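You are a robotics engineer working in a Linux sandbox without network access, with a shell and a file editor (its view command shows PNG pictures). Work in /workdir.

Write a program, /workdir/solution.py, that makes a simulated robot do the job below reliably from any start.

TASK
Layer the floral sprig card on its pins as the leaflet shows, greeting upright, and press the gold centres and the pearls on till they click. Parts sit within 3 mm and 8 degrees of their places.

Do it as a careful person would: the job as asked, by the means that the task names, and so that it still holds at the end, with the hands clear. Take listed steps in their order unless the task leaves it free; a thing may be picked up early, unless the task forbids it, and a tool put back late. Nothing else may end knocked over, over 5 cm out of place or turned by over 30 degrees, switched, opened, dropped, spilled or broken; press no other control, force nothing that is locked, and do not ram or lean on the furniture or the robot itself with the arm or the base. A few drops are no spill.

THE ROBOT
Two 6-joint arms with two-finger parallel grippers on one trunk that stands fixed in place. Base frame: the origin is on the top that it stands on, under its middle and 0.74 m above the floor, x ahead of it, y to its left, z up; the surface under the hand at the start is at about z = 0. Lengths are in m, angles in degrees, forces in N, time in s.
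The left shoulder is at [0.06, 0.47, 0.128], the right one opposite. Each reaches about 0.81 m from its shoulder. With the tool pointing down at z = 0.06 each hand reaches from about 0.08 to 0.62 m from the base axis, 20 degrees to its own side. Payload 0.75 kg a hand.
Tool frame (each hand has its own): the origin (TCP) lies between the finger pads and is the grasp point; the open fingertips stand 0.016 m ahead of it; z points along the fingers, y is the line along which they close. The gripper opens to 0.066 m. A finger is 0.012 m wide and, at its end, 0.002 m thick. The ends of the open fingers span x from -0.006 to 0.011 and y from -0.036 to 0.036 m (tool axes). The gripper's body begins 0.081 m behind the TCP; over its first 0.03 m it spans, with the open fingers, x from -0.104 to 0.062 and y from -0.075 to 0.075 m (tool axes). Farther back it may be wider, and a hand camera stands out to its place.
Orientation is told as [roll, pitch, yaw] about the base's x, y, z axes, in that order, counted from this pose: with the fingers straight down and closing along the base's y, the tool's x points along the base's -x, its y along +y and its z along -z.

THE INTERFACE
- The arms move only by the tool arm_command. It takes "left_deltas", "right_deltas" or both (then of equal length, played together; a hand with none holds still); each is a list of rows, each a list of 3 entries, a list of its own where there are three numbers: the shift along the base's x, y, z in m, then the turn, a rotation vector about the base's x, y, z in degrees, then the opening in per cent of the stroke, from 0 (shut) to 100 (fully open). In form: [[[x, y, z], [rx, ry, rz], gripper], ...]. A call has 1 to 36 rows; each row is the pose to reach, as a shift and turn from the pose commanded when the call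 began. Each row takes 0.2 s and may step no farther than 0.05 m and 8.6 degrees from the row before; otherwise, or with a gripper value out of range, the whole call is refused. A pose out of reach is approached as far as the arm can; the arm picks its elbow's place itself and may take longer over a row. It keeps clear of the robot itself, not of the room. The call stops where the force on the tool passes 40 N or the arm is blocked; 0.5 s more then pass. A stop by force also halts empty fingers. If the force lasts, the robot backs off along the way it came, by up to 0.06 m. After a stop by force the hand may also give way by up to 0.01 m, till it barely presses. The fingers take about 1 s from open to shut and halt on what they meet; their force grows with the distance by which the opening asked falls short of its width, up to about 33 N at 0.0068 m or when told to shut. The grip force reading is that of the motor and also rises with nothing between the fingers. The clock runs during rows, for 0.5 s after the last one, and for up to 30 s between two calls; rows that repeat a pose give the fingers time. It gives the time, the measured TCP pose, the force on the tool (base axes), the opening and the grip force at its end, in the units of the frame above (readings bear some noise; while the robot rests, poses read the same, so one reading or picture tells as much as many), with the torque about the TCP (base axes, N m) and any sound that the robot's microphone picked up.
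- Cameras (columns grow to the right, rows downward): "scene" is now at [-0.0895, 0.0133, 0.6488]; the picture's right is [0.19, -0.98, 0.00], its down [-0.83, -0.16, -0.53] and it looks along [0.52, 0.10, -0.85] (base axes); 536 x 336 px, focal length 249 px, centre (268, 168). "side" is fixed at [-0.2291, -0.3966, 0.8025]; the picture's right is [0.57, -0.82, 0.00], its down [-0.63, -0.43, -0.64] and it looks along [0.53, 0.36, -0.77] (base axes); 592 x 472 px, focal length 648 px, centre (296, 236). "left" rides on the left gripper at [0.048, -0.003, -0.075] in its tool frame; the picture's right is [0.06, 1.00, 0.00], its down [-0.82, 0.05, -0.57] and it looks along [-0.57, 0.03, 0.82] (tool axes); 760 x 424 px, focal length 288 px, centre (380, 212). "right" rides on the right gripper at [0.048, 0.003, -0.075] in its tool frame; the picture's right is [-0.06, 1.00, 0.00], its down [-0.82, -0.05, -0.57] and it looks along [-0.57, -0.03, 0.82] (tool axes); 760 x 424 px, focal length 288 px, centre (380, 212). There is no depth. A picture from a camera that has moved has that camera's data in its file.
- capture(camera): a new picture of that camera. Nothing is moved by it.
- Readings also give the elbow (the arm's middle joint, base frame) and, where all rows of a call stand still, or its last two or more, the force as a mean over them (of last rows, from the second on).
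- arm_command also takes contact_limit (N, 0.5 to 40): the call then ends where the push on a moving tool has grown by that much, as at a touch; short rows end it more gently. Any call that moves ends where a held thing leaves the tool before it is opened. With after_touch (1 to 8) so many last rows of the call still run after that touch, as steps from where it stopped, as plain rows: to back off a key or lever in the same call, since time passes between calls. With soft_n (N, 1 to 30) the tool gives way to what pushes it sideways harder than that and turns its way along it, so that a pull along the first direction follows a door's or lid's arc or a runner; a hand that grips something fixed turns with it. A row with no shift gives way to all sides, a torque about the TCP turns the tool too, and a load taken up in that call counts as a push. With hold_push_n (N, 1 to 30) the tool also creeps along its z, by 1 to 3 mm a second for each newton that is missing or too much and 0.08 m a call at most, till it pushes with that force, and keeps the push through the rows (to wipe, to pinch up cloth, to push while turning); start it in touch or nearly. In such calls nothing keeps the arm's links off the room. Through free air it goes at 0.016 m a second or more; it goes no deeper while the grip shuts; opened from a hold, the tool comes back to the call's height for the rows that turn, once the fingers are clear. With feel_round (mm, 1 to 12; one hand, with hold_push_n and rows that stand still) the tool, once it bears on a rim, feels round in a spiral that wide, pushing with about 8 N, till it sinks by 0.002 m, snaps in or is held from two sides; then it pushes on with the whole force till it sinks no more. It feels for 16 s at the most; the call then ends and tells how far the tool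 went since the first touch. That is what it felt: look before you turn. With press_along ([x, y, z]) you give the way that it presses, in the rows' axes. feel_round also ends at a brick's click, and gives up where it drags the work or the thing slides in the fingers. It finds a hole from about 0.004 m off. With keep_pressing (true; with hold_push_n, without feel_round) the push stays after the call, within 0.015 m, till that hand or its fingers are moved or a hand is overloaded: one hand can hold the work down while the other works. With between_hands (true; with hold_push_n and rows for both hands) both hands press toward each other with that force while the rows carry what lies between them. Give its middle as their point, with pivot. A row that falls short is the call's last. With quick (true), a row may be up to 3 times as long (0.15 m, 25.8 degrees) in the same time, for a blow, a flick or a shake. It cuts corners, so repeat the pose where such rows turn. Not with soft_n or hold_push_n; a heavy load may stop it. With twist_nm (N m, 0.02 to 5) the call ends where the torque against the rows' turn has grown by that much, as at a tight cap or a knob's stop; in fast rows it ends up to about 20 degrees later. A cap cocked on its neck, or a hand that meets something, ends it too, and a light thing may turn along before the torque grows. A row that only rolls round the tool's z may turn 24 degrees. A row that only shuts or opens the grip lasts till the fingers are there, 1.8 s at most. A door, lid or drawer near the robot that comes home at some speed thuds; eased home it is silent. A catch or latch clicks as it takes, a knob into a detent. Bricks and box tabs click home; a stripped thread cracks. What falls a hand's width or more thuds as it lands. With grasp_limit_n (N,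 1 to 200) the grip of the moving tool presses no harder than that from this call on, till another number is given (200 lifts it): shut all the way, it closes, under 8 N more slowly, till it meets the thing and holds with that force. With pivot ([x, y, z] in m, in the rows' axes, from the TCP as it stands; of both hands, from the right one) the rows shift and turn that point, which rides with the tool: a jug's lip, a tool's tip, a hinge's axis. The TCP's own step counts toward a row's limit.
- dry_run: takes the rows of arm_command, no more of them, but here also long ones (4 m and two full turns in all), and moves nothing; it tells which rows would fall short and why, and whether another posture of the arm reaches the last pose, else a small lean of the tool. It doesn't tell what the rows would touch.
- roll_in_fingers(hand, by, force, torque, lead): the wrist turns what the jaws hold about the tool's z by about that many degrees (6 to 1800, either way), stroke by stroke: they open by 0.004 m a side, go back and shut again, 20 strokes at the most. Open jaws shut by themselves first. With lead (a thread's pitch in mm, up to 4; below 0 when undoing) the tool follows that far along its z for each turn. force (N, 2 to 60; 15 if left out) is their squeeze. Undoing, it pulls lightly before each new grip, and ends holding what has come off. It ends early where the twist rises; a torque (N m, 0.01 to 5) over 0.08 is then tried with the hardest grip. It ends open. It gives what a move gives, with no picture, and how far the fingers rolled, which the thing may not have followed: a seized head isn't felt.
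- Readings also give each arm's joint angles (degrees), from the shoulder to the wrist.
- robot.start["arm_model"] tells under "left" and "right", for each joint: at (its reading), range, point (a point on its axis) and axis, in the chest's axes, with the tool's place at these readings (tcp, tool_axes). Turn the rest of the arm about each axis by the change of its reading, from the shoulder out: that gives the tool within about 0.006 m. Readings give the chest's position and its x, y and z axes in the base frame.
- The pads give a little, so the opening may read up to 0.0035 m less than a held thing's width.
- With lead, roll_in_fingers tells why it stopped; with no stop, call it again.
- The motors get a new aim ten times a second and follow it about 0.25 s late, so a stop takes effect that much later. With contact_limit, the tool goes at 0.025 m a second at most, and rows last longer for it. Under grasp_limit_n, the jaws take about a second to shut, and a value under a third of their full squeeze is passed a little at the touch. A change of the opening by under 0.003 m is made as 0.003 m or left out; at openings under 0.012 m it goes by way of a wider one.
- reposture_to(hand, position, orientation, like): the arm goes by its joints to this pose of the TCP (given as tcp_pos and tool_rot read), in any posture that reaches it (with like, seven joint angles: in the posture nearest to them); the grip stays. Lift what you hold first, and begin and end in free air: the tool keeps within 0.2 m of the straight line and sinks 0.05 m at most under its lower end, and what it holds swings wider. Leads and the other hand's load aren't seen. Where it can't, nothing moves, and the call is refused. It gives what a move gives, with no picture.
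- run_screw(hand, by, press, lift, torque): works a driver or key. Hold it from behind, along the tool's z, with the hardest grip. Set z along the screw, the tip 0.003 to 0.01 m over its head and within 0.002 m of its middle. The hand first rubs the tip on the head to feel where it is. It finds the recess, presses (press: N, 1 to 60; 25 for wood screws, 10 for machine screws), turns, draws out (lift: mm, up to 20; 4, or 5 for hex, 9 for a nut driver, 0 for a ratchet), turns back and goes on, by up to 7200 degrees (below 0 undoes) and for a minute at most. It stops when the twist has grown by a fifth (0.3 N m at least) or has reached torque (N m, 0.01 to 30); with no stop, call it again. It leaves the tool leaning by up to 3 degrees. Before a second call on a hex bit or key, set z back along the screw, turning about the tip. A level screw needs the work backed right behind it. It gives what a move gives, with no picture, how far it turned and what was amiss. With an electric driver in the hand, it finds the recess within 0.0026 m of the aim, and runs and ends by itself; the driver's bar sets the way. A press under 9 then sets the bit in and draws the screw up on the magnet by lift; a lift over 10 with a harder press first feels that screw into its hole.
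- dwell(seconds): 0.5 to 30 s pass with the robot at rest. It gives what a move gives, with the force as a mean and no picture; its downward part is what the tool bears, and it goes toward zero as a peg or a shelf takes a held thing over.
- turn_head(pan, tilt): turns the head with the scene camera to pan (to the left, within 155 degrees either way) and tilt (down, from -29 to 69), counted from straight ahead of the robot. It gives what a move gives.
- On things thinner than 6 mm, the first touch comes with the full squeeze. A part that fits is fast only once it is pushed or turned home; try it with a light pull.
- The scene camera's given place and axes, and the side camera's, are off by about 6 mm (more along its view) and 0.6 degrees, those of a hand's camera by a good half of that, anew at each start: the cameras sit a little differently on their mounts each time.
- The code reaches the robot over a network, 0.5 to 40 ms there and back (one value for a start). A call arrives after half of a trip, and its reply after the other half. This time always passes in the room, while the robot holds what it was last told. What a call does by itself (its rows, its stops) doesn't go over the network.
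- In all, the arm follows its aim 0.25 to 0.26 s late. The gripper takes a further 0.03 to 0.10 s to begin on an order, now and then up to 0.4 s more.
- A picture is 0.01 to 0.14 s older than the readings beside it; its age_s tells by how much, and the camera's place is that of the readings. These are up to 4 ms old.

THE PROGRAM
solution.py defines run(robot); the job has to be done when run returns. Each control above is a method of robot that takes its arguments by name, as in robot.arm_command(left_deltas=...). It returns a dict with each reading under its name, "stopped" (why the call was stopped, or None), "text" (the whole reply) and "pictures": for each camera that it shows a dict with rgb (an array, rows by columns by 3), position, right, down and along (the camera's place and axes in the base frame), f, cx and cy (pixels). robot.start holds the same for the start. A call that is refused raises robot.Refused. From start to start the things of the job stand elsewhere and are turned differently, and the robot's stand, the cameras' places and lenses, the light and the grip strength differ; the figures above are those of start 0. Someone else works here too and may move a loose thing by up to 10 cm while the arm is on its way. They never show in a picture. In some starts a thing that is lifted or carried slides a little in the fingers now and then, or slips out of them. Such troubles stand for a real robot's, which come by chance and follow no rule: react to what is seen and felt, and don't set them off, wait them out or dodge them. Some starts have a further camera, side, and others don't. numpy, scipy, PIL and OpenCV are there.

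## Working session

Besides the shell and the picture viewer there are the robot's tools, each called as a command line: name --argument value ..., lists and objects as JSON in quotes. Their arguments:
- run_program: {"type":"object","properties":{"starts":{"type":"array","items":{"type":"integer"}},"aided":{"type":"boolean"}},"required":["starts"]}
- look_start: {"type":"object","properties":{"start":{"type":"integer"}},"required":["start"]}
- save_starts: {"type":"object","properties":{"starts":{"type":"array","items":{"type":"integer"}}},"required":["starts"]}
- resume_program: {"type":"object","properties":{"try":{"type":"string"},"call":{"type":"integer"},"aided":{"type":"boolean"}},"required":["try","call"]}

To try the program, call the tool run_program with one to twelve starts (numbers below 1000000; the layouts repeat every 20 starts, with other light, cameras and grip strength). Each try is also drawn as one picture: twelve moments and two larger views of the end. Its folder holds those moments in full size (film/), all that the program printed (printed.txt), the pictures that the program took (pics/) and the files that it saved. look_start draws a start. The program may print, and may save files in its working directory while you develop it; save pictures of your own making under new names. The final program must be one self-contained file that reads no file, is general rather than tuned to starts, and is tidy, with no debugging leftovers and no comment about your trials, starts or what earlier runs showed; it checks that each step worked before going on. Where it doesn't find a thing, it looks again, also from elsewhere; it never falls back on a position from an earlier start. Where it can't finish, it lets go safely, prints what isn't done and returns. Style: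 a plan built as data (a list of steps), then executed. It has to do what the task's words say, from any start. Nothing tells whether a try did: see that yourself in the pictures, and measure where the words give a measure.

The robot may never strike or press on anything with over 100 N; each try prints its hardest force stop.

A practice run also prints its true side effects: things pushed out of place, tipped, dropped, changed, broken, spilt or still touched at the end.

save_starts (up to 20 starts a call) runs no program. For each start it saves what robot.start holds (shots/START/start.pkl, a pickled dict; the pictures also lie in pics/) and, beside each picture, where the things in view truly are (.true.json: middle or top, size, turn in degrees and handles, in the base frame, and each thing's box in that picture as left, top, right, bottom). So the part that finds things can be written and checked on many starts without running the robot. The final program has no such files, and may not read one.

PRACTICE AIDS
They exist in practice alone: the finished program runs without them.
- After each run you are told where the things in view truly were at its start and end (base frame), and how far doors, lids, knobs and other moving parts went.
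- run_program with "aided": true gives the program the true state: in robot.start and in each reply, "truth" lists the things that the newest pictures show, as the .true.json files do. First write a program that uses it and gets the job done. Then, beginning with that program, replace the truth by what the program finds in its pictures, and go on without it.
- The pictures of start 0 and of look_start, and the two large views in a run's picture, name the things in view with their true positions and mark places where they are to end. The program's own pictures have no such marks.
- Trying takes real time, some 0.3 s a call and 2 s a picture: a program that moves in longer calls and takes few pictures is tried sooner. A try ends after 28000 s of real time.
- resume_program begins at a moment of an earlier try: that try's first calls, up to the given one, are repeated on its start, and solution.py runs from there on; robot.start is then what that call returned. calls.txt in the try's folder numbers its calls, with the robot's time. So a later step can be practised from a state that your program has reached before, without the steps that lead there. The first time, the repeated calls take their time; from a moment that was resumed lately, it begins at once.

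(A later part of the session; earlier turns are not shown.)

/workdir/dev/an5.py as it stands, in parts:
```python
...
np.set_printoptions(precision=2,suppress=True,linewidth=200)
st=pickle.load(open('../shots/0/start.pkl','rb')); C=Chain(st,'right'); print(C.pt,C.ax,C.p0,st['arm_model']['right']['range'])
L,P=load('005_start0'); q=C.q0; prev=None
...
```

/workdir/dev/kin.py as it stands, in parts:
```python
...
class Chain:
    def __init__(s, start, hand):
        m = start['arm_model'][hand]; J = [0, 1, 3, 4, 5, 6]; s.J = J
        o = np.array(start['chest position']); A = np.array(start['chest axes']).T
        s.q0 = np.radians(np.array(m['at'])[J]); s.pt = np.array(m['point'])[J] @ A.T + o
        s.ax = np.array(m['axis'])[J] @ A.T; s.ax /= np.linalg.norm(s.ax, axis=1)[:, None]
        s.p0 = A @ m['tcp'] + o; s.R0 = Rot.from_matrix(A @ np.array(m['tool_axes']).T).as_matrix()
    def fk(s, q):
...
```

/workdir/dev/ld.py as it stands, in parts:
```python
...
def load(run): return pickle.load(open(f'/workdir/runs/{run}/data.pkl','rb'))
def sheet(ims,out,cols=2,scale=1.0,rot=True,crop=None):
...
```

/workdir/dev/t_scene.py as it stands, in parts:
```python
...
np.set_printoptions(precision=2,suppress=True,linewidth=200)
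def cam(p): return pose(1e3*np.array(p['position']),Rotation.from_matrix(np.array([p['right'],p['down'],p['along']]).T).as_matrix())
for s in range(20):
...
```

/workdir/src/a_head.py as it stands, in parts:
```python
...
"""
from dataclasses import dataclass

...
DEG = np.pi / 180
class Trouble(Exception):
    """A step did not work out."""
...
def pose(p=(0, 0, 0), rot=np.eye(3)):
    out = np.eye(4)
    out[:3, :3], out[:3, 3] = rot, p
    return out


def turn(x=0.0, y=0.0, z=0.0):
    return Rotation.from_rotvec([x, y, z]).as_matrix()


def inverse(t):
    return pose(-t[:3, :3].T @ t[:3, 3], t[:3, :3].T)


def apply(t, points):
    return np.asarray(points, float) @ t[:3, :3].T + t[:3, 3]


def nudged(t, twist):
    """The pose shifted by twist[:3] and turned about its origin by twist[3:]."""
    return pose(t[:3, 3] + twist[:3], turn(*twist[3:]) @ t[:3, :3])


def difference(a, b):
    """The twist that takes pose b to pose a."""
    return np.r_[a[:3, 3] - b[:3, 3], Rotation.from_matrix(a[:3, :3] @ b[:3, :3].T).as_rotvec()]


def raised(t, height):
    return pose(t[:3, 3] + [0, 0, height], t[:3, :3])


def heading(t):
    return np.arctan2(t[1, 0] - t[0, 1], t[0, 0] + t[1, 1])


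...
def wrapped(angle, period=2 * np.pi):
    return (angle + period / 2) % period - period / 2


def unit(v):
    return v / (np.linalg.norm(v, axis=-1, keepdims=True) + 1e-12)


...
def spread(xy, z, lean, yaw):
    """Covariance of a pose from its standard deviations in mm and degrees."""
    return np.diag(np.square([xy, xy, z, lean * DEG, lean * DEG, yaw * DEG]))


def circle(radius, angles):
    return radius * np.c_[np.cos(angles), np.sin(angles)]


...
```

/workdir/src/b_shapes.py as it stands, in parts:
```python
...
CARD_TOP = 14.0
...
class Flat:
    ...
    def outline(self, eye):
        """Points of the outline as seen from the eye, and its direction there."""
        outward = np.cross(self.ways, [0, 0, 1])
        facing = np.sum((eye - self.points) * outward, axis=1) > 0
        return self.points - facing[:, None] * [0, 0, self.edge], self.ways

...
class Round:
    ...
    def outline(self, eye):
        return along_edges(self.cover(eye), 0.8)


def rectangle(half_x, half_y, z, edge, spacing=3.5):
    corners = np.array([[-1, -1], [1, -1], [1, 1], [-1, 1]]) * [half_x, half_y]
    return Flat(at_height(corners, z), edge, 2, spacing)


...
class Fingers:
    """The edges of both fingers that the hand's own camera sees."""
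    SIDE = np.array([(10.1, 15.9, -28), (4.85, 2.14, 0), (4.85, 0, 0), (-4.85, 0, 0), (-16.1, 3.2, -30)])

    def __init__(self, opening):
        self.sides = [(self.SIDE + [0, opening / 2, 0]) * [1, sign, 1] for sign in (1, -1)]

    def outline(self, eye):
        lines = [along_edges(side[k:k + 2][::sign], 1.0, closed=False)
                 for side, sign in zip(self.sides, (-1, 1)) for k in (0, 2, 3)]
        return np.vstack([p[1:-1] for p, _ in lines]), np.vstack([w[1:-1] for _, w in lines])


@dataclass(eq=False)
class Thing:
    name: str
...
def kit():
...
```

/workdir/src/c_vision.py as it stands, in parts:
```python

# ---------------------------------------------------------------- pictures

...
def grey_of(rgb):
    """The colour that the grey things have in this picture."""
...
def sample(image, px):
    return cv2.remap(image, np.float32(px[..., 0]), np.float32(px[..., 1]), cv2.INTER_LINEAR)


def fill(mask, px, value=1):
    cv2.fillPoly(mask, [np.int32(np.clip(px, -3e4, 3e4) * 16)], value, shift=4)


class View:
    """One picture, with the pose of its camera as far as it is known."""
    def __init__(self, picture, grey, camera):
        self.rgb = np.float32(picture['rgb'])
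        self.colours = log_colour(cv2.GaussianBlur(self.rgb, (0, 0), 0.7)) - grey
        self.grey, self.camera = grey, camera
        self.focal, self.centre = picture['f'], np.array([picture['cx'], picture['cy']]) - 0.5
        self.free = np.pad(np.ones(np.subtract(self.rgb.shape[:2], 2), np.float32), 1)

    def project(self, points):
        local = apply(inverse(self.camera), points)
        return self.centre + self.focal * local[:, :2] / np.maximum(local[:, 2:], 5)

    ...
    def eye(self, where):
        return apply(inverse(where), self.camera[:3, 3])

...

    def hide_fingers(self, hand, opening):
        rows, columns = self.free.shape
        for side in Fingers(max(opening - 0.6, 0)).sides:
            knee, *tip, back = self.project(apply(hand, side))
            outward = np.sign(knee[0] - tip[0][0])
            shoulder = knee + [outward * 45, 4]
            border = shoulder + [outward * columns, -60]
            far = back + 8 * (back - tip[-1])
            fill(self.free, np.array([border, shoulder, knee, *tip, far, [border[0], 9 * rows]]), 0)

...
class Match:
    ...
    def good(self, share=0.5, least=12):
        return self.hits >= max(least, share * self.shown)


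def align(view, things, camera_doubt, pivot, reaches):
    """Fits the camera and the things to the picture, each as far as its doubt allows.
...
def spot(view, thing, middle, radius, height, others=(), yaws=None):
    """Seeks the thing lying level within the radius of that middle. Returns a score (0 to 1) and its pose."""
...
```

```bash
cd /workdir/src && cat > d_arm.py <<'E'

# ---------------------------------------------------------------- the arms

STROKE = 66.1
JOINTS = [0, 1, 3, 4, 5, 6]
TIP = pose((3.3, 0, 16))        # the fingertips in the tool's frame


def down(p, yaw):
    """The hand pointing down at p, with its camera toward yaw."""
    return pose(p, turn(z=yaw) @ np.diag([1, -1, -1]))


def camera_pose(picture):
    axes = np.transpose([picture['right'], picture['down'], picture['along']])
    return pose(1e3 * np.array(picture['position']), Rotation.from_matrix(axes).as_matrix())


class Chain:
    """An arm's kinematics, as its motors read them."""

    def __init__(self, start, side, from_base):
        model = start['arm_model'][side]
        chest = from_base @ pose(1e3 * np.array(start['chest position']), np.transpose(start['chest axes']))
        self.zero, self.range = (np.array(model[key])[JOINTS] * DEG for key in ('at', 'range'))
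        self.points = apply(chest, 1e3 * np.array(model['point'])[JOINTS])
        self.axes = unit(np.array(model['axis'])[JOINTS]) @ chest[:3, :3].T
        tool = Rotation.from_matrix(np.transpose(model['tool_axes'])).as_matrix()
        self.tip = chest @ pose(1e3 * np.array(model['tcp']), tool) @ TIP

    def at(self, q):
        """The hand's pose and its Jacobian."""
        moved, points, axes = np.eye(4), [], []
        for point, axis, rot in zip(self.points, self.axes, Rotation.from_rotvec(self.axes * (q - self.zero)[:, None]).as_matrix()):
            points.append(apply(moved, point))
            axes.append(moved[:3, :3] @ axis)
            moved = moved @ pose(point - rot @ point, rot)
        hand = moved @ self.tip
        return hand, np.c_[np.cross(axes, hand[:3, 3] - points), axes].T


def solve(kinematics, goal, q):
    """Joint angles near q that give the goal, or None."""
    scale = np.array([1, 1, 1, 200, 200, 200])
    for _ in range(40):
        hand, jacobian = kinematics(q)
        error, jacobian = difference(goal, hand) * scale, jacobian * scale[:, None]
        if abs(error).max() < 0.005:
            return q
        step = np.linalg.solve(jacobian.T @ jacobian + 0.1 * np.eye(6), jacobian.T @ error)
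        q = q + step / max(1, abs(step).max() / 0.3)
    return None


class Errors:
    """How far the hand truly lies from its reading: a Gaussian process over the joint angles."""
    FIXED = np.square(np.r_[[2 * DEG] * 6, [2 * DEG] * 6, [1.5] * 3, [0.5 * DEG] * 3, 10, 10, 2, 0.2 * DEG, 0.2 * DEG, DEG])

    def __init__(self):
        self.angles, self.rows, self.values = np.zeros((0, 6)), np.zeros((0, 6, 24)), np.zeros(0)
        self.gram, self.inverse, self.weights = np.zeros((0, 0)), np.zeros((0, 0)), np.zeros((0, 24))

    @staticmethod
    def basis(hand, jacobian):
        """The effect of joint offsets, of sag, and of offsets of the tool and of the card."""
        weight_arm = jacobian[2] - np.cross(jacobian[3:].T, 120 * hand[:3, 2])[:, 2]
        card = np.eye(6)
        card[:3, 3:] = np.cross(np.eye(3), hand[:3, 3]).T
        return np.c_[jacobian, jacobian * weight_arm / [400, 400, 300, 80, 80, 80], np.kron(np.eye(2), hand[:3, :3]), card]

    def kernel(self, q, angles, ages):
        apart = np.linalg.norm((angles - q) * [1, 1, 1, 1, 1, 0.5], axis=1)
        local = (0.5 * DEG) ** 2 * np.exp(-0.5 * (apart / 0.7) ** 2) + (0.08 * DEG) ** 2 * np.exp(-apart / 0.4)
        local += (0.03 * DEG) ** 2 * np.exp(-ages / 2)
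        return self.FIXED + local[:, None] * (np.arange(24) < 6)

    def links(self, q, age):
        return self.kernel(q, self.angles, np.arange(len(self.angles))[::-1] + age)

    def mean(self, q, basis):
        return basis @ np.sum(self.links(q, 0) * self.weights, axis=0)

    def doubt(self, q, basis):
        shared = (self.rows * self.links(q, 1)[:, None]).reshape(-1, 24) @ basis.T
        return basis * self.kernel(q, q[None], np.zeros(1)) @ basis.T - shared.T @ self.inverse @ shared

    def learn(self, q, basis, error, twist, before, after):
        """Takes in a fit that moved the estimate by twist, to error, and narrowed its doubt from before to after."""
        gains, axes = np.linalg.eigh(np.linalg.inv(after) - np.linalg.inv(before))
        roots = np.sqrt(np.maximum(gains, 1e-4))
        rows = roots[:, None] * axes.T @ basis
        value = roots * (axes.T @ error) + axes.T @ np.linalg.solve(before, twist) / roots
        shared = (self.rows * self.links(q, 1)[:, None]).reshape(-1, 24) @ rows.T
        own = rows * self.kernel(q, q[None], np.zeros(1)) @ rows.T + np.eye(6)
        self.gram = np.block([[self.gram, shared], [shared.T, own]])
        self.angles, self.values = np.vstack([self.angles, q]), np.r_[self.values, value]
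        self.rows = np.concatenate([self.rows, rows[None]])
        self.inverse = np.linalg.inv(self.gram)
        self.weights = np.einsum('nij,ni->nj', self.rows, np.linalg.solve(self.gram, self.values).reshape(-1, 6))


class Arm:
    """Moves a hand to true poses, through the friction in its joints."""
    PLAY = np.array([0.15, 0.65, 0.38, 0.3, 0.2, 0.16]) * DEG    # lead of the command before a joint moves
    FINE = ([3, 4, 5], [1, 3, 4, 5], [0, 1, 3, 4, 5], [0, 1, 2, 3, 4, 5])

    def __init__(self, robot, side, from_base):
        self.robot, self.side, self.from_base = robot, side, from_base
        self.chain, self.errors = Chain(robot.start, side, from_base), Errors()
        self.q = self.chain.zero
        self.read(robot.start)
        self.order, self.bias = self.q, np.zeros(6)     # commanded angles; their lead with no friction
        self.asked = STROKE                             # commanded opening
        self.mount = self.grey = None                   # the camera in the hand's frame; its colour cast
        self.held = self.grip = self.grip_doubt = None  # the thing in the fingers; its pose in the hand's frame

    def read(self, reply):
        rot = Rotation.from_euler('xyz', reply[f'{self.side}_tool_rot'], degrees=True).as_matrix() @ np.diag([-1, 1, -1])
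        tip = self.from_base @ pose(1e3 * np.array(reply[f'{self.side}_tcp_pos']), rot) @ TIP
        angles = np.array(reply[f'{self.side}_joint angles'])[JOINTS] * DEG
        solved = solve(self.chain.at, tip, angles)
        self.q = angles if solved is None else solved
        self.opening = 1e3 * reply[f'{self.side}_width']
        self.force = self.from_base[:3, :3] @ reply[f'{self.side}_contact_force']

    def truly(self, q):
        """The hand's true pose at these readings, and its Jacobian."""
        hand, jacobian = self.chain.at(q)
        return nudged(hand, self.errors.mean(q, Errors.basis(hand, jacobian))), jacobian

    @property
    def hand(self):
        return self.truly(self.q)[0]

    def doubt(self):
        return self.errors.doubt(self.q, Errors.basis(*self.chain.at(self.q)))

    def learn(self, hand, twist, before, after):
        read, jacobian = self.chain.at(self.q)
        self.errors.learn(self.q, Errors.basis(read, jacobian), difference(hand, read), twist, before, after)

    def posture(self, goal):
        """Joint angles for the goal that keep well within the arm's range, or None."""
        out = (goal[:3, 3] - 216 * goal[:3, 2] - self.chain.points[0])[:2]
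        waist = np.arctan2(-out[0], out[1])
        roll = wrapped(waist - np.arctan2(goal[0, 0], -goal[1, 0]))
        q = solve(self.truly, goal, np.array([waist, 20 * DEG, 80 * DEG, 0, 80 * DEG, roll]))
        if q is None:
            return None
        q[5] = wrapped(q[5])
        low, high = self.chain.range.T + np.array([[8, 8, 22, 8, 8, 12], [-8, -6, -15, -8, -6, -12]]) * DEG
        return q if np.all((low < q) & (q < high)) else None

    def send(self, orders, opening=None, **options):
        """Plays rows of commanded joint angles. Returns the reply."""
        if opening is not None:
            self.asked = float(np.clip(opening, 0, STROKE))
        to_base, tool = inverse(self.from_base), inverse(TIP)
        start = to_base @ self.chain.at(self.order)[0] @ tool
        deltas = [difference(to_base @ self.chain.at(q)[0] @ tool, start) for q in orders]
        rows = [[(d[:3] / 1e3).tolist(), (d[3:] / DEG).tolist(), 100 * self.asked / STROKE] for d in deltas]
        before = self.q
        reply = self.robot.arm_command(**{f'{self.side}_deltas': rows}, **options)
        self.read(reply)
        self.order = self.q if reply['stopped'] else orders[-1]
        moved, lead = self.q - before, self.order - self.q
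        stuck = np.clip(self.bias, lead - self.PLAY, lead + self.PLAY)
        if not reply['stopped']:
            self.bias = np.where(abs(moved) > 0.09 * DEG, lead - np.sign(moved) * self.PLAY, stuck)
        return reply

    def travel(self, *goals, opening=None, speed=36):
        """Goes through the goals along straight lines, to within a few millimetres."""
        path, hand = [self.q], self.hand
        for goal in goals:
            first, last = path[-1], self.posture(goal)
            if last is None:
                raise Trouble(f'the {self.side} arm cannot reach {goal[:3, 3].round()}')
            turning = max(np.linalg.norm(difference(goal, hand)[3:]), abs(last - first).max())
            count = int(1.25 * max(np.linalg.norm(goal[:3, 3] - hand[:3, 3]) / speed, turning / (6.5 * DEG))) + 2
            pace = np.minimum(np.minimum(np.arange(count) + 1.5, np.arange(count)[::-1] + 0.5), max(1, count / 6))
            for share in np.cumsum(pace) / pace.sum():
                guess = first + share * (last - first)
                between = pose(hand[:3, 3] + share * (goal - hand)[:3, 3], self.truly(guess)[0][:3, :3])
                q = solve(self.truly, between, guess)
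                path.append(guess if q is None else q)
            hand = goal
        lead, orders = self.order - self.q, []
        for before, q in zip(path, path[1:]):
            lead = np.clip(lead + 3 * (q - before), self.bias - self.PLAY, self.bias + self.PLAY)
            orders.append(q + lead)
        orders.append(orders[-1])
        for k in range(0, len(orders), 36):
            reply = self.send(orders[k:k + 36], opening)
            if reply['stopped']:
                raise Trouble(f"the {self.side} arm was stopped: {reply['stopped']}")

    def settle(self, goal, tolerance, point=(0, 0, 0), tries=12, finest=0):
        """Brings a point of the hand to where the goal puts it, moving as few joints as will do.

        The tolerance holds for the place across and in height (mm), and for lean and yaw (degrees).
        Returns whether it was met.
        """
        scale = np.repeat(tolerance, [2, 1, 2, 1]) * [1, 1, 1, DEG, DEG, DEG]
        for attempt in range(tries + 1):
            hand, jacobian = self.truly(self.q)
            jacobian[:3] += np.cross(jacobian[3:].T, hand[:3, :3] @ point).T
            error, jacobian = difference(goal @ pose(point), hand @ pose(point)) / scale, jacobian / scale[:, None]
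            met = max(np.hypot(*error[:2]), np.hypot(*error[3:5]), abs(error[2]), abs(error[5])) < 1
            if met or attempt == tries:
                return met
            for joints in self.FINE[finest:]:
                step = np.zeros(6)
                step[joints] = np.linalg.lstsq(jacobian[:, joints], error, rcond=None)[0]
                if abs(error - jacobian @ step).max() < 0.7:
                    break
            step *= np.linalg.norm(jacobian * step, axis=0) > 0.25
            self.shift(step / max(1, abs(step).max() / (2 * DEG)))

    def shift(self, step, **options):
        """Turns joints by small angles; those with none are eased so that friction holds them."""
        eased = np.clip(self.order - self.q, self.bias - 0.6 * self.PLAY, self.bias + 0.6 * self.PLAY)
        order = self.q + np.where(step != 0, step + self.bias + np.sign(step) * self.PLAY, eased)
        reply = self.send([(self.order + order) / 2, order], **options)
        if reply['stopped']:
            raise Trouble(f"the {self.side} arm was stopped: {reply['stopped']}")
        return reply

    def fingers(self, opening, **options):
        return self.send([self.order] * 3, opening, **options)

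E
cat > e_bench.py <<'E'

# ---------------------------------------------------------------- keeping track of things

REACHES = (40, 28, 20, 14, 10, 7, 5, 3, 3)
FROM_BASE = pose(rot=turn(z=90 * DEG))


def reaches_for(pixels):
    return [reach for reach in REACHES if reach <= max(pixels, 5)]


class Bench:
    """The arms, the cameras, and what they have shown of the kit."""

    def __init__(self, robot):
        self.robot, self.things = robot, kit()
        self.card, self.mat = self.things['card'], self.things['mat']
        self.rough = set()      # things that only the head has seen
        self.arms = {side: Arm(robot, side, FROM_BASE) for side in ('left', 'right')}
        for arm in self.arms.values():
            self.park(arm)
        self.from_base = self.find_card()
        for side, old in list(self.arms.items()):
            arm = self.arms[side] = Arm(robot, side, self.from_base)
            arm.q, arm.order, arm.bias = old.q, old.order, old.bias

    def picture(self, camera):
        return self.robot.capture(camera=camera)['pictures'][camera]

    @staticmethod
    def park(arm):
        """Takes the hand up and aside, out of the head's view and the other hand's way."""
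        hand, shoulder = arm.hand, arm.chain.points[0]
        aside = down((0.85 * shoulder[0] + 0.15 * arm.from_base[0, 3], shoulder[1] + 290, 170), -90 * DEG)
        if np.linalg.norm((aside - hand)[:3, 3]) > 30:
            arm.travel(*[raised(hand, 45)] * int(hand[2, 3] < 70 and arm.posture(raised(hand, 45)) is not None), aside)

    def find_card(self):
        """The transform from the robot's base to the card."""
        for pan, tilt_down in ((0, 60), (20, 55), (-20, 55), (0, 45)):
            self.robot.turn_head(pan=pan, tilt=tilt_down)
            picture = self.picture('scene')
            view = View(picture, grey_of(picture['rgb']), FROM_BASE @ camera_pose(picture))
            score, where = spot(view, self.card, np.array([0, 300]), (350, 250), CARD_TOP)
            if score > 0.5:
                self.card.pose, self.card.doubt = pose((0, 0, CARD_TOP)), spread(0, 0, 0, 0)
                self.mat.pose, self.mat.doubt = pose((0, 50, 0)), spread(10, 0, 0, 2)
                return inverse(raised(where, -CARD_TOP)) @ FROM_BASE
        raise Trouble('the card was not found')

    def survey(self, wanted):
        """Seeks the wanted things in a picture from the head."""
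        for arm in self.arms.values():
            self.park(arm)
        picture = self.picture('scene')
        view = View(picture, grey_of(picture['rgb']), self.from_base @ camera_pose(picture))
        mat = replace(self.mat)
        align(view, [self.card, mat], spread(15, 5, 0.6, 3), np.zeros(3), reaches_for(14))
        if self.mat.doubt[0, 0] > 9:
            self.mat.pose, self.mat.doubt = mat.pose, spread(2, 0, 0, 0.4)
        on_mat = np.zeros_like(view.free)
        fill(on_mat, view.cover(mat.shape, mat.pose))
        fill(on_mat, view.cover(rectangle(100, 75, 0, 0), self.card.pose), 0)
        view.free *= on_mat
        for thing in wanted:
            thing.pose = None
        for thing in wanted:
            score, where = spot(view, thing, mat.pose[:3, 3], (330, 135), thing.rest, self.known()[2:])
            if score > 0.1:
                thing.pose, thing.doubt = where, spread(4, 0, 0, 5)
                self.rough.add(thing)

    def known(self):
        held = [arm.held for arm in self.arms.values()]
        return [thing for thing in self.things.values() if thing.pose is not None and thing not in held]

    def find_fingers(self, arm):
        """Learns how the camera sits on the hand from the outline of the open fingers."""
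        picture = self.picture(arm.side)
        arm.grey = grey_of(picture['rgb'])
        view = View(picture, arm.grey, inverse(arm.chain.at(arm.q)[0]) @ arm.from_base @ camera_pose(picture))
        fingers = Thing('fingers', 'dark', Fingers(arm.opening), 0, np.eye(4), spread(0, 0, 0, 0))
        matches = align(view, [fingers], spread(4, 4, 0.35, 0.35), view.camera[:3, 3], REACHES)[2]
        arm.mount = view.camera
        return matches[fingers].good(0.75)

    def look(self, arm):
        """Takes a picture from the hand, and refines by it where the hand and the things in view are."""
        picture, hand, doubt = self.picture(arm.side), arm.hand, arm.doubt()
        view = View(picture, arm.grey, hand @ arm.mount)
        view.hide_fingers(hand, arm.opening)
        if arm.held:
            view.matches[arm.held] = self.feel_grip(arm, view, hand)
            fill(view.free, view.cover(arm.held.shape, hand @ arm.grip), 0)
        marks = [thing for thing in self.known() if thing not in self.rough and view.share(thing) > 0]
        for thing in marks:
            thing.doubt = thing.doubt + spread(0.06, 0, 0, 0.1) * (thing not in (self.card, self.mat))
        unsure = np.sqrt(np.diag(doubt)) * view.focal
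        reaches = reaches_for(4 * (unsure[:3].max() / (hand[2, 3] + 80) + unsure[3:].max()))
        twist, left, matches = align(view, marks, doubt, hand[:3, 3], reaches)
        view.matches.update(matches)
        arm.learn(nudged(hand, twist), twist, doubt, left)
        for thing in self.known():
            if thing in self.rough and view.share(thing) > 0.9 and view.distance(thing) < 220:
                self.examine(view, thing, 12)
        return view

    def examine(self, view, thing, radius):
        """Seeks the thing near its last place in a picture from a hand. Returns whether it is there."""
        others = [other for other in self.known()[2:] if other is not thing and other not in self.rough]
        turns = np.arange(-0.5, 0.5, 0.08) if thing.shape.period > 2 and radius < 20 else None
        score, where = spot(view, thing, thing.pose[:3, 3], radius, thing.rest, others, None if turns is None else heading(thing.pose) + turns)
        if score < 0.15:
            return False
        trial = replace(thing, pose=where, doubt=spread(1.5, 0, 0, 5 * (thing.shape.period > 1)))
        view.matches[thing] = align(view, [trial], spread(0, 0, 0, 0), np.zeros(3), reaches_for(7))[2][trial]
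        if not view.matches[thing].good():
            return False
        thing.pose, thing.doubt = trial.pose, trial.doubt + spread(0.3, 0, 0, 0.3)
        self.rough.discard(thing)
        return True

    @staticmethod
    def feel_grip(arm, view, hand):
        """Refines the pose of the held thing in the fingers."""
        to_hand = np.kron(np.eye(2), hand[:3, :3].T)
        best = None
        for slip, reach in ((spread(0.15, 0.15, 0.7, 0.7), 5), (spread(2.5, 2.5, 8, 8), 14)):
            trial = replace(arm.held, pose=hand @ arm.grip, doubt=to_hand.T @ arm.grip_doubt @ to_hand + slip)
            match = align(view, [trial], spread(0, 0, 0, 0), np.zeros(3), reaches_for(reach))[2][trial]
            if best is None or match.hits > 1.15 * best[0].hits + 3:
                best = match, trial
        arm.grip, arm.grip_doubt = inverse(hand) @ best[1].pose, to_hand @ best[1].doubt @ to_hand.T
        return best[0]

E
python3 - <<'E'
s=open('a_head.py').read().replace("import dataclass","import dataclass, replace"); open('a_head.py','w').write(s)
s=open('c_vision.py').read()
s=s.replace("""        self.grey, self.camera = grey, camera
""","""        self.camera, self.matches = camera, {}
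""").replace("""    def hide_fingers(""","""    def share(self, thing):
        \"\"\"How much of the thing's outline is in plain view.\"\"\"
        return sample(self.free, self.cover(thing.shape, thing.pose)[None]).mean()

    def distance(self, thing):
        return np.linalg.norm((thing.pose - self.camera)[:3, 3])

    def hide_fingers(""")
open('c_vision.py','w').write(s)
s=open('b_shapes.py').read()
s=s.replace("""    def __init__(self, opening):
""","""    top = 0

    def __init__(self, opening):
""").replace("""np.vstack([w[1:-1] for _, w in lines])
""","""np.vstack([w[1:-1] for _, w in lines])

    def cover(self, eye):
        return self.sides[0]
""").replace('''sees."""
    SIDE = np.array([(10.1, 15.9, -28), (4.85, 2.14, 0), (4.85, 0, 0), (-4.85, 0, 0), (-16.1, 3.2, -30)])

    top = 0
''','''sees."""
    SIDE = np.array([(10.1, 15.9, -28), (4.85, 2.14, 0), (4.85, 0, 0), (-4.85, 0, 0), (-16.1, 3.2, -30)])
    top = 0
''')
open('b_shapes.py','w').write(s)
E
cat > /workdir/dev/lib.py <<'E'
import sys,pickle,json,time,glob,os; sys.path.insert(0,'/workdir/dev')
exec(compile(''.join(open(f).read() for f in sorted(glob.glob('/workdir/src/[a-y]_*.py'))),'/tmp/all.py','exec')); open('/tmp/all.py','w').write(''.join(open(f).read() for f in sorted(glob.glob('/workdir/src/[a-y]_*.py'))))
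from ld import sheet,load,plot
np.set_printoptions(precision=2,suppress=True,linewidth=220,legacy='1.25')
def draw(view,things,zoom=1):
    im=view.rgb.copy(); im[view.free<.5]*=np.array([1,1,1.6]); im=cv2.resize(np.clip(im,0,255).astype(np.uint8),None,fx=zoom,fy=zoom,interpolation=cv2.INTER_CUBIC)
    for t in things:
        if t.pose is None: continue
        for p in view.project(apply(t.pose,t.shape.outline(view.eye(t.pose))[0])):
            if abs(p).max()<2000: cv2.circle(im,tuple(np.round(((p+.5)*zoom-.5)*16).astype(int)),10,(0,255,255),-1,cv2.LINE_AA,4)
    return im
E
cat > /workdir/dev/t_off.py <<'E'
exec(open('/workdir/dev/lib.py').read())
st=pickle.load(open('/workdir/shots/0/start.pkl','rb')); L,P=load('005_start0')
class R:
    start=st; pic=st['pictures']
    def capture(s,camera): return {'pictures':s.pic}
    def turn_head(s,**k): pass
r=R(); Bench.park=staticmethod(lambda a:None); b=Bench(r); b.survey(list(b.things.values())[2:])
for s in range(20):
    s0=pickle.load(open(f'/workdir/shots/{s}/start.pkl','rb')); r2=R(); r2.start=s0; r.pic=s0['pictures']
    for h in('left','right'):
        a=Arm(r2,h,FROM_BASE); print(b.find_fingers(a),a.mount[:3,3],end=' ')
r.pic=st['pictures']
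for a in b.arms.values(): print(b.find_fingers(a),a.mount[:3,3])
ims=[]
for i,p in list(enumerate(P))[48:]:
    a=b.arms[p['cam']]; a.read(p['st']); r.pic={p['cam']:p}; h0=a.hand; d0=np.sqrt(np.diag(a.doubt())); t0=time.time(); v=b.look(a); e=difference(a.hand,h0)
    print(i,a.side[0],'innov',e[:3],e[3:]/DEG,'sd',d0[:3],round(d0[3:].max()/DEG,2),'hits',sum(m.hits for m in v.matches.values()),sum(m.shown for m in v.matches.values()),round(time.time()-t0,2),len(b.rough))
    if i in(52,55,60,70): ims.append(draw(v,b.known()))
for t in b.known(): print(t.name,t.pose[:3,3],round(heading(t.pose)/DEG,1),t in b.rough)
sheet(ims,'a',2)
E
python3 /workdir/dev/t_off.py
```

```text
False [ 41.66   2.54 -96.76] False [ 37.56   8.57 -87.97] False [ 45.88   2.15 -89.26] False [ 40.84   7.65 -93.72] False [ 32.68  -3.18 -85.25] False [ 42.17   9.57 -89.91] False [ 41.19  -6.57 -88.73] False [ 49.69  11.93 -88.93] False [ 37.96  -9.52 -93.24] False [ 39.91  11.04 -89.01] False [ 37.27 -11.7  -91.98] False [ 32.1    5.29 -89.09] False [ 34.12 -10.08 -94.3 ] False [ 41.08   5.68 -93.48] False [ 40.78 -12.38 -91.58] False [ 41.84  -0.77 -90.79] False [ 36.69  -9.67 -90.26] False [ 35.38   7.57 -90.4 ] False [ 41.09   0.33 -95.13] False [ 53.91   0.49 -82.82] False [ 58.19   3.16 -84.89] False [ 40.86  -2.91 -89.88] False [ 34.54  -8.21 -91.36] False [ 37.9    4.23 -85.54] False [ 42.1   -7.9  -89.67] False [ 39.21  -0.13 -91.23] False [ 46.19 -13.04 -84.75] False [ 33.94   4.71 -85.69] False [ 58.88  -7.78 -89.3 ] False [ 55.29   4.96 -86.55] False [ 43.84 -12.36 -85.55] False [ 48.63  11.39 -87.75] False [ 45.06  -8.68 -90.6 ] False [ 37.61   2.01 -81.01] False [ 40.15   5.98 -93.13] False [ 38.91  -3.82 -89.41] False [ 41.95  -0.92 -91.38] False [ 37.29   3.35 -85.47] False [ 43.97 -13.19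 -90.86] False [ 33.91   9.73 -90.66] False [ 41.66   2.54 -96.76]
False [ 37.56   8.57 -87.97]
48 r innov [ 11.66 -17.23   3.18] [-3.93  1.39  0.05] sd [19.74 21.3  29.78] 4.48 hits 202 243 0.05 16
49 r innov [-0.61  0.19  1.15] [0.08 0.18 0.01] sd [0.31 0.28 0.27] 0.15 hits 207 243 0.04 16
50 r innov [ 0.52 -0.26 -1.  ] [-0.06 -0.16  0.03] sd [0.25 0.26 0.28] 0.1 hits 191 226 0.03 16
51 r innov [-0.02 -0.05 -0.02] [-0.    0.02  0.01] sd [0.23 0.26 0.27] 0.09 hits 180 213 0.03 16
52 r innov [ 0.08 -0.13 -0.2 ] [-0.02 -0.03 -0.02] sd [0.22 0.24 0.26] 0.08 hits 173 199 0.03 16
53 r innov [-0.02  0.14  0.02] [ 0.02  0.02 -0.01] sd [0.21 0.24 0.26] 0.07 hits 164 186 0.03 16
54 r innov [ 0.16 -0.06 -0.01] [-0.02 -0.   -0.04] sd [0.21 0.24 0.26] 0.07 hits 115 133 0.03 16
55 r innov [-0.08 -0.06 -0.01] [0.   0.01 0.01] sd [0.21 0.26 0.27] 0.07 hits 68 81 0.02 16
56 r innov [-0.07  0.23  0.12] [0.04 0.01 0.03] sd [0.21 0.25 0.27] 0.07 hits 205 244 0.03 16
57 r innov [2.26 8.61 3.46] [ 0.38  0.2  -0.62] sd [5.   6.64 5.48] 1.2 hits 484 538 0.15 12
58 r innov [-6.09 -3.11  0.9 ] [-0.06  0.45  0.16] sd [3.79 3.86 4.36] 0.9 hits 434 559 0.13 11
59 r innov [ 2.61 -0.88  0.53] [-0.29  0.08  0.29] sd [2.63 2.57 2.45] 0.54 hits 358 384 0.08 10
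60 r innov [ 0.87 -1.01 -0.2 ] [-0.1  -0.34 -0.03] sd [1.81 1.51 1.6 ] 0.37 hits 533 662 0.11 9
61 r innov [ 1.64  0.83 -2.03] [ 0.31 -0.42  0.05] sd [2.36 2.43 2.37] 0.58 hits 691 730 0.11 9
62 r innov [ 0.33 -1.47 -0.39] [-0.25 -0.06  0.02] sd [1.67 1.68 1.86] 0.34 hits 502 590 0.12 8
63 r innov [-0.01 -0.96 -0.14] [-0.14 -0.07 -0.14] sd [1.84 2.55 2.84] 0.48 hits 471 601 0.1 8
64 r innov [ 0.57  0.19 -1.83] [-0.   -0.48  0.09] sd [1.93 2.01 2.54] 0.43 hits 403 481 0.09 8
65 r innov [-1.3  -0.53  1.12] [-0.16  0.12 -0.07] sd [1.55 2.02 2.16] 0.41 hits 704 874 0.09 8
66 r innov [-1.67 -0.85 -0.86] [-0.27  0.23 -0.09] sd [3.13 2.54 3.35] 0.76 hits 570 641 0.11 7
67 r innov [0.53 0.6  0.09] [ 0.06  0.03 -0.09] sd [1.18 1.1  1.3 ] 0.26 hits 559 659 0.09 7
68 r innov [-0.35  1.73  0.02] [0.09 0.1  0.01] sd [1.95 2.63 2.89] 0.5 hits 259 357 0.08 7
69 r innov [ 0.06  0.27 -0.11] [ 0.1  -0.11  0.04] sd [1.25 1.72 1.95] 0.32 hits 238 259 0.05 7
70 r innov [-0.35  0.39 -0.67] [-0.1  -0.06 -0.02] sd [1.22 1.24 1.48] 0.26 hits 329 384 0.06 7
71 r innov [ 0.48  0.54 -0.06] [-0.06 -0.05 -0.03] sd [1.39 1.65 2.07] 0.34 hits 390 436 0.07 7
72 r innov [-5.26  4.93  8.1 ] [ 1.32  1.83 -0.03] sd [3.48 4.67 5.89] 0.87 hits 195 223 0.06 7
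73 r innov [0.1  0.59 0.06] [-0.12 -0.06  0.17] sd [1.37 1.92 2.23] 0.37 hits 396 513 0.09 7
74 r innov [-0.39 -0.33 -0.03] [-0.06  0.01 -0.05] sd [1.07 1.35 1.59] 0.24 hits 228 245 0.05 7
75 r innov [-0.78  0.14  0.08] [ 0.05  0.04 -0.04] sd [0.8  0.93 1.  ] 0.21 hits 679 891 0.08 7
76 r innov [ 0.06 -0.79  0.55] [-0.03  0.02  0.03] sd [1.33 1.49 1.66] 0.31 hits 674 800 0.11 7
77 r innov [0.38 0.25 0.3 ] [-0.01  0.09 -0.13] sd [1.24 1.16 1.43] 0.3 hits 683 754 0.09 7
78 r innov [-0.14 -0.19 -0.24] [-0.04 -0.06  0.09] sd [0.79 0.74 0.83] 0.16 hits 331 361 0.05 7
79 r innov [-0.08 -0.1   0.1 ] [-0.01  0.02  0.02] sd [0.76 0.81 0.91] 0.17 hits 411 482 0.07 6
80 r innov [-0.   -0.15  0.15] [-0.15 -0.13 -0.11] sd [0.96 1.02 1.16] 0.21 hits 577 689 0.09 6
81 l innov [ 11.82 -12.95  -7.53] [-2.25  0.29 -5.66] sd [20.1  17.97 18.24] 3.89 hits 52 56 0.03 6
82 l innov [ 5.01 10.87  1.72] [0.51 0.16 0.01] sd [ 6.2  14.12 10.69] 1.44 hits 79 161 0.06 6
83 l innov [-8.17 -1.92  6.41] [ 1.07  0.17 -0.5 ] sd [5.33 5.74 6.79] 1.23 hits 537 720 0.15 6
84 l innov [2.22 1.34 1.39] [ 0.35 -0.42 -0.11] sd [2.45 2.97 2.85] 0.57 hits 72 77 0.03 6
85 l innov [-4.89 -4.04 -0.04] [-0.49  0.55  0.3 ] sd [2.82 3.13 3.3 ] 0.64 hits 226 485 0.11 5
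86 l innov [-1.19 -2.78  0.25] [-0.21 -0.04  0.06] sd [2.61 3.13 2.94] 0.61 hits 263 333 0.07 4
87 l innov [-4.54 -3.24 -1.71] [-0.08  0.41  0.08] sd [2.38 2.8  3.14] 0.55 hits 621 728 0.15 3
88 l innov [ 0.41  0.73 -1.34] [-0.09  0.05  0.14] sd [1.49 1.78 1.91] 0.34 hits 328 403 0.05 3
89 l innov [ 1.05  1.58 -0.51] [-0.22  0.22 -0.18] sd [2.66 3.99 4.57] 0.74 hits 748 864 0.15 3
90 l innov [-1.38  0.4   0.55] [0.06 0.08 0.14] sd [2.12 2.36 2.61] 0.45 hits 671 974 0.14 3
91 l innov [ 0.3  -0.46 -0.1 ] [ 0.1  -0.05 -0.11] sd [1.44 1.7  1.98] 0.34 hits 522 674 0.11 3
92 l innov [ 0.27 -0.73  0.31] [-0.03  0.08  0.07] sd [1.46 1.51 1.77] 0.34 hits 533 741 0.11 3
93 l innov [-1.17  0.12  0.26] [-0.05 -0.    0.11] sd [1.2  1.39 1.58] 0.28 hits 671 932 0.12 3
94 l innov [-0.7  -1.21 -0.5 ] [-0.15 -0.04 -0.2 ] sd [1.15 1.67 1.85] 0.31 hits 889 1025 0.12 3
95 l innov [ 0.45 -0.17 -0.  ] [0.02 0.09 0.09] sd [1.02 1.28 1.45] 0.24 hits 433 518 0.08 3
96 l innov [-0.33 -0.04  0.97] [-0.2   0.1  -0.04] sd [1.16 1.26 1.27] 0.27 hits 343 441 0.05 3
97 l innov [-0.09 -1.36  0.76] [-0.09 -0.18 -0.05] sd [1.46 1.52 1.62] 0.37 hits 351 431 0.06 3
98 l innov [-0.36 -0.   -0.36] [ 0.14  0.05 -0.07] sd [1.16 1.03 1.21] 0.25 hits 367 551 0.06 3
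99 l innov [-0.36 -0.02  0.3 ] [-0.04  0.04 -0.33] sd [1.01 1.04 1.16] 0.21 hits 638 920 0.1 3
100 l innov [ 0.28 -0.03  0.46] [-0.11 -0.06 -0.14] sd [0.68 0.73 0.79] 0.15 hits 759 1131 0.08 3
card [-0.  0. 14.] -0.0 False
mat [ 0.71 50.01  0.  ] 0.0 False
panel [-228.69   -8.9    23.  ] 1.8 True
banner [ -0.21 158.01  23.  ] -0.1 False
large pink [216.19  46.97  21.  ] -0.1 False
large orange [215.63 -40.84  21.  ] -1.6 True
large yellow [216.15 134.96  21.  ] -0.1 False
small pink [144.91 -41.05  21.  ] -0.1 False
small orange [145.09 135.01  21.  ] -0.2 False
small yellow [145.03  47.03  21.  ] -0.1 False
leaves 1 [295.68 -41.34  21.  ] 0.1 False
leaves 2 [295.69  46.97  21.  ] -0.2 False
leaves 3 [295.99 135.26  21.  ] -0.6 False
stem [-229.92  137.28   21.  ] 0.0 False
centre 1 [103.13 181.16   9.  ] -2.9 True
centre 2 [ 87.34 147.4    9.  ] -2.9 False
centre 3 [ -0.02 102.25   9.  ] -2.8 False
pearl 1 [-133.65  172.41    9.  ] -2.9 False
pearl 2 [ 95.68 102.33   9.  ] -2.9 False
```

```bash
cd /workdir/src && sed -i 's/zip(self.sides, (-1, 1))/zip(self.sides, (1, -1))/' b_shapes.py && python3 /workdir/dev/t_off.py | sed -n '1,12p;56,90p' | cut -c1-1500
```

```text
True [ 44.55  -6.02 -92.27] True [ 43.02   3.23 -86.19] True [ 47.3   -5.33 -90.63] True [ 45.2    0.66 -89.83] True [ 46.53  -3.72 -89.48] True [ 44.95   3.11 -89.79] True [ 47.05  -1.01 -91.29] True [ 39.69   2.7  -91.28] True [ 46.98  -2.93 -92.01] True [ 48.14   0.77 -92.87] True [ 43.7   -3.78 -91.12] True [ 47.08   5.98 -91.23] True [ 44.11  -5.02 -91.25] True [ 45.27  -0.67 -90.6 ] True [ 44.83  -5.18 -91.1 ] True [ 45.11   5.57 -93.37] True [ 44.14  -1.92 -94.48] True [ 45.46  -0.51 -90.  ] True [ 40.97  -2.27 -83.05] True [ 38.34   1.33 -85.53] True [ 41.13  -2.04 -93.3 ] True [ 45.28   2.41 -96.52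] True [ 45.2   -2.39 -93.35] True [ 49.36   4.81 -96.59] True [ 47.79  -2.91 -91.6 ] True [ 44.65   7.3  -87.42] True [ 43.63  -4.18 -86.83] True [ 46.87   4.96 -91.3 ] True [ 43.64  -6.35 -96.7 ] True [ 35.02   1.9  -78.03] True [ 43.51  -0.92 -90.17] True [ 41.59  -0.5  -87.26] True [ 52.93  -4.19 -94.98] True [ 49.03   2.81 -92.74] True [ 42.97  -2.76 -86.6 ] True [ 42.05   4.7  -90.3 ] True [ 46.2   -5.99 -97.15] True [ 52.35   3.5  -94.18] True [ 44.4   -3.22 -96.13] True [ 43.41   3.62 -90.08] True [ 44.55  -6.02 -92.27]
True [ 43.02   3.23 -86.19]
48 r innov [  5.86 -11.32   4.14] [-3.83  1.79 -0.05] sd [19.74 21.3  29.78] 4.48 hits 213 241 0.05 16
49 r innov [-0.61  0.19  1.17] [0.08 0.18 0.01] sd [0.3  0.28 0.27] 0.14 hits 216 240 0.03 16
50 r innov [ 0.52 -0.26 -1.01] [-0.06 -0.16  0.03] sd [0.25 0.26 0.28] 0.1 hits 201 226 0.03 16
51 r innov [-0.03 -0.05 -0.03] [-0.    0.02  0.01] sd [0.22 0.26 0.27] 0.08 hits 190 215 0.03 16
52 r innov [ 0.07 -0.14 -0.19] [-0.02 -0.03 -0.02] sd [0.21 0.24 0.26] 0.08 hits 183 203 0.03 16
53 r innov [-0.03  0.14  0.03] [ 0.02  0.02 -0.01] sd [0.2  0.24 0.26] 0.07 hits 173 190 0.03 16
54 r innov [ 0.1  -0.08  0.01] [-0.   -0.02 -0.  ] sd [0.21 0.24 0.26] 0.07 hits 168 181 0.03 16
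55 r innov [-0.05 -0.05 -0.02] [-0.01  0.01 -0.01] sd [0.21 0.26 0.27] 0.07 hits 101 125 0.03 16
56 r innov [-0.03  0.24  0.1 ] [0.04 0.02 0.01] sd [0.21 0.25 0.27] 0.07 hits 215 242 0.03 16
57 r innov [0.25 0.95 2.23] [-0.13  0.13 -0.53] sd [5.   6.64 5.48] 1.2 hits 551 604 0.16 11
card [-0.  0. 14.] -0.0 False
mat [ 0.81 50.02  0.  ] -0.0 False
panel [-228.69   -8.9    23.  ] 1.8 True
banner [ -0.1  158.01  23.  ] -0.1 False
large pink [216.26  46.9   21.  ] -0.1 False
large orange [215.63 -40.84  21.  ] -1.6 True
large yellow [216.28 134.96  21.  ] -0.2 False
small pink [144.92 -41.1   21.  ] -0.1 False
small orange [145.16 135.    21.  ] -0.2 False
small yellow [145.06  46.97  21.  ] -0.1 False
leaves 1 [295.77 -41.46  21.  ] 0.1 False
leaves 2 [295.81  46.92  21.  ] -0.3 False
leaves 3 [296.04 135.18  21.  ] -0.7 False
stem [-229.85  137.29   21.  ] 0.0 False
centre 1 [103.13 181.16   9.  ] -2.9 True
centre 2 [ 87.4  147.32   9.  ] -2.9 False
centre 3 [ -0.04 102.28   9.  ] -2.8 False
pearl 1 [-133.61  172.36    9.  ] -2.9 False
pearl 2 [ 95.69 102.28   9.  ] -2.9 False
```

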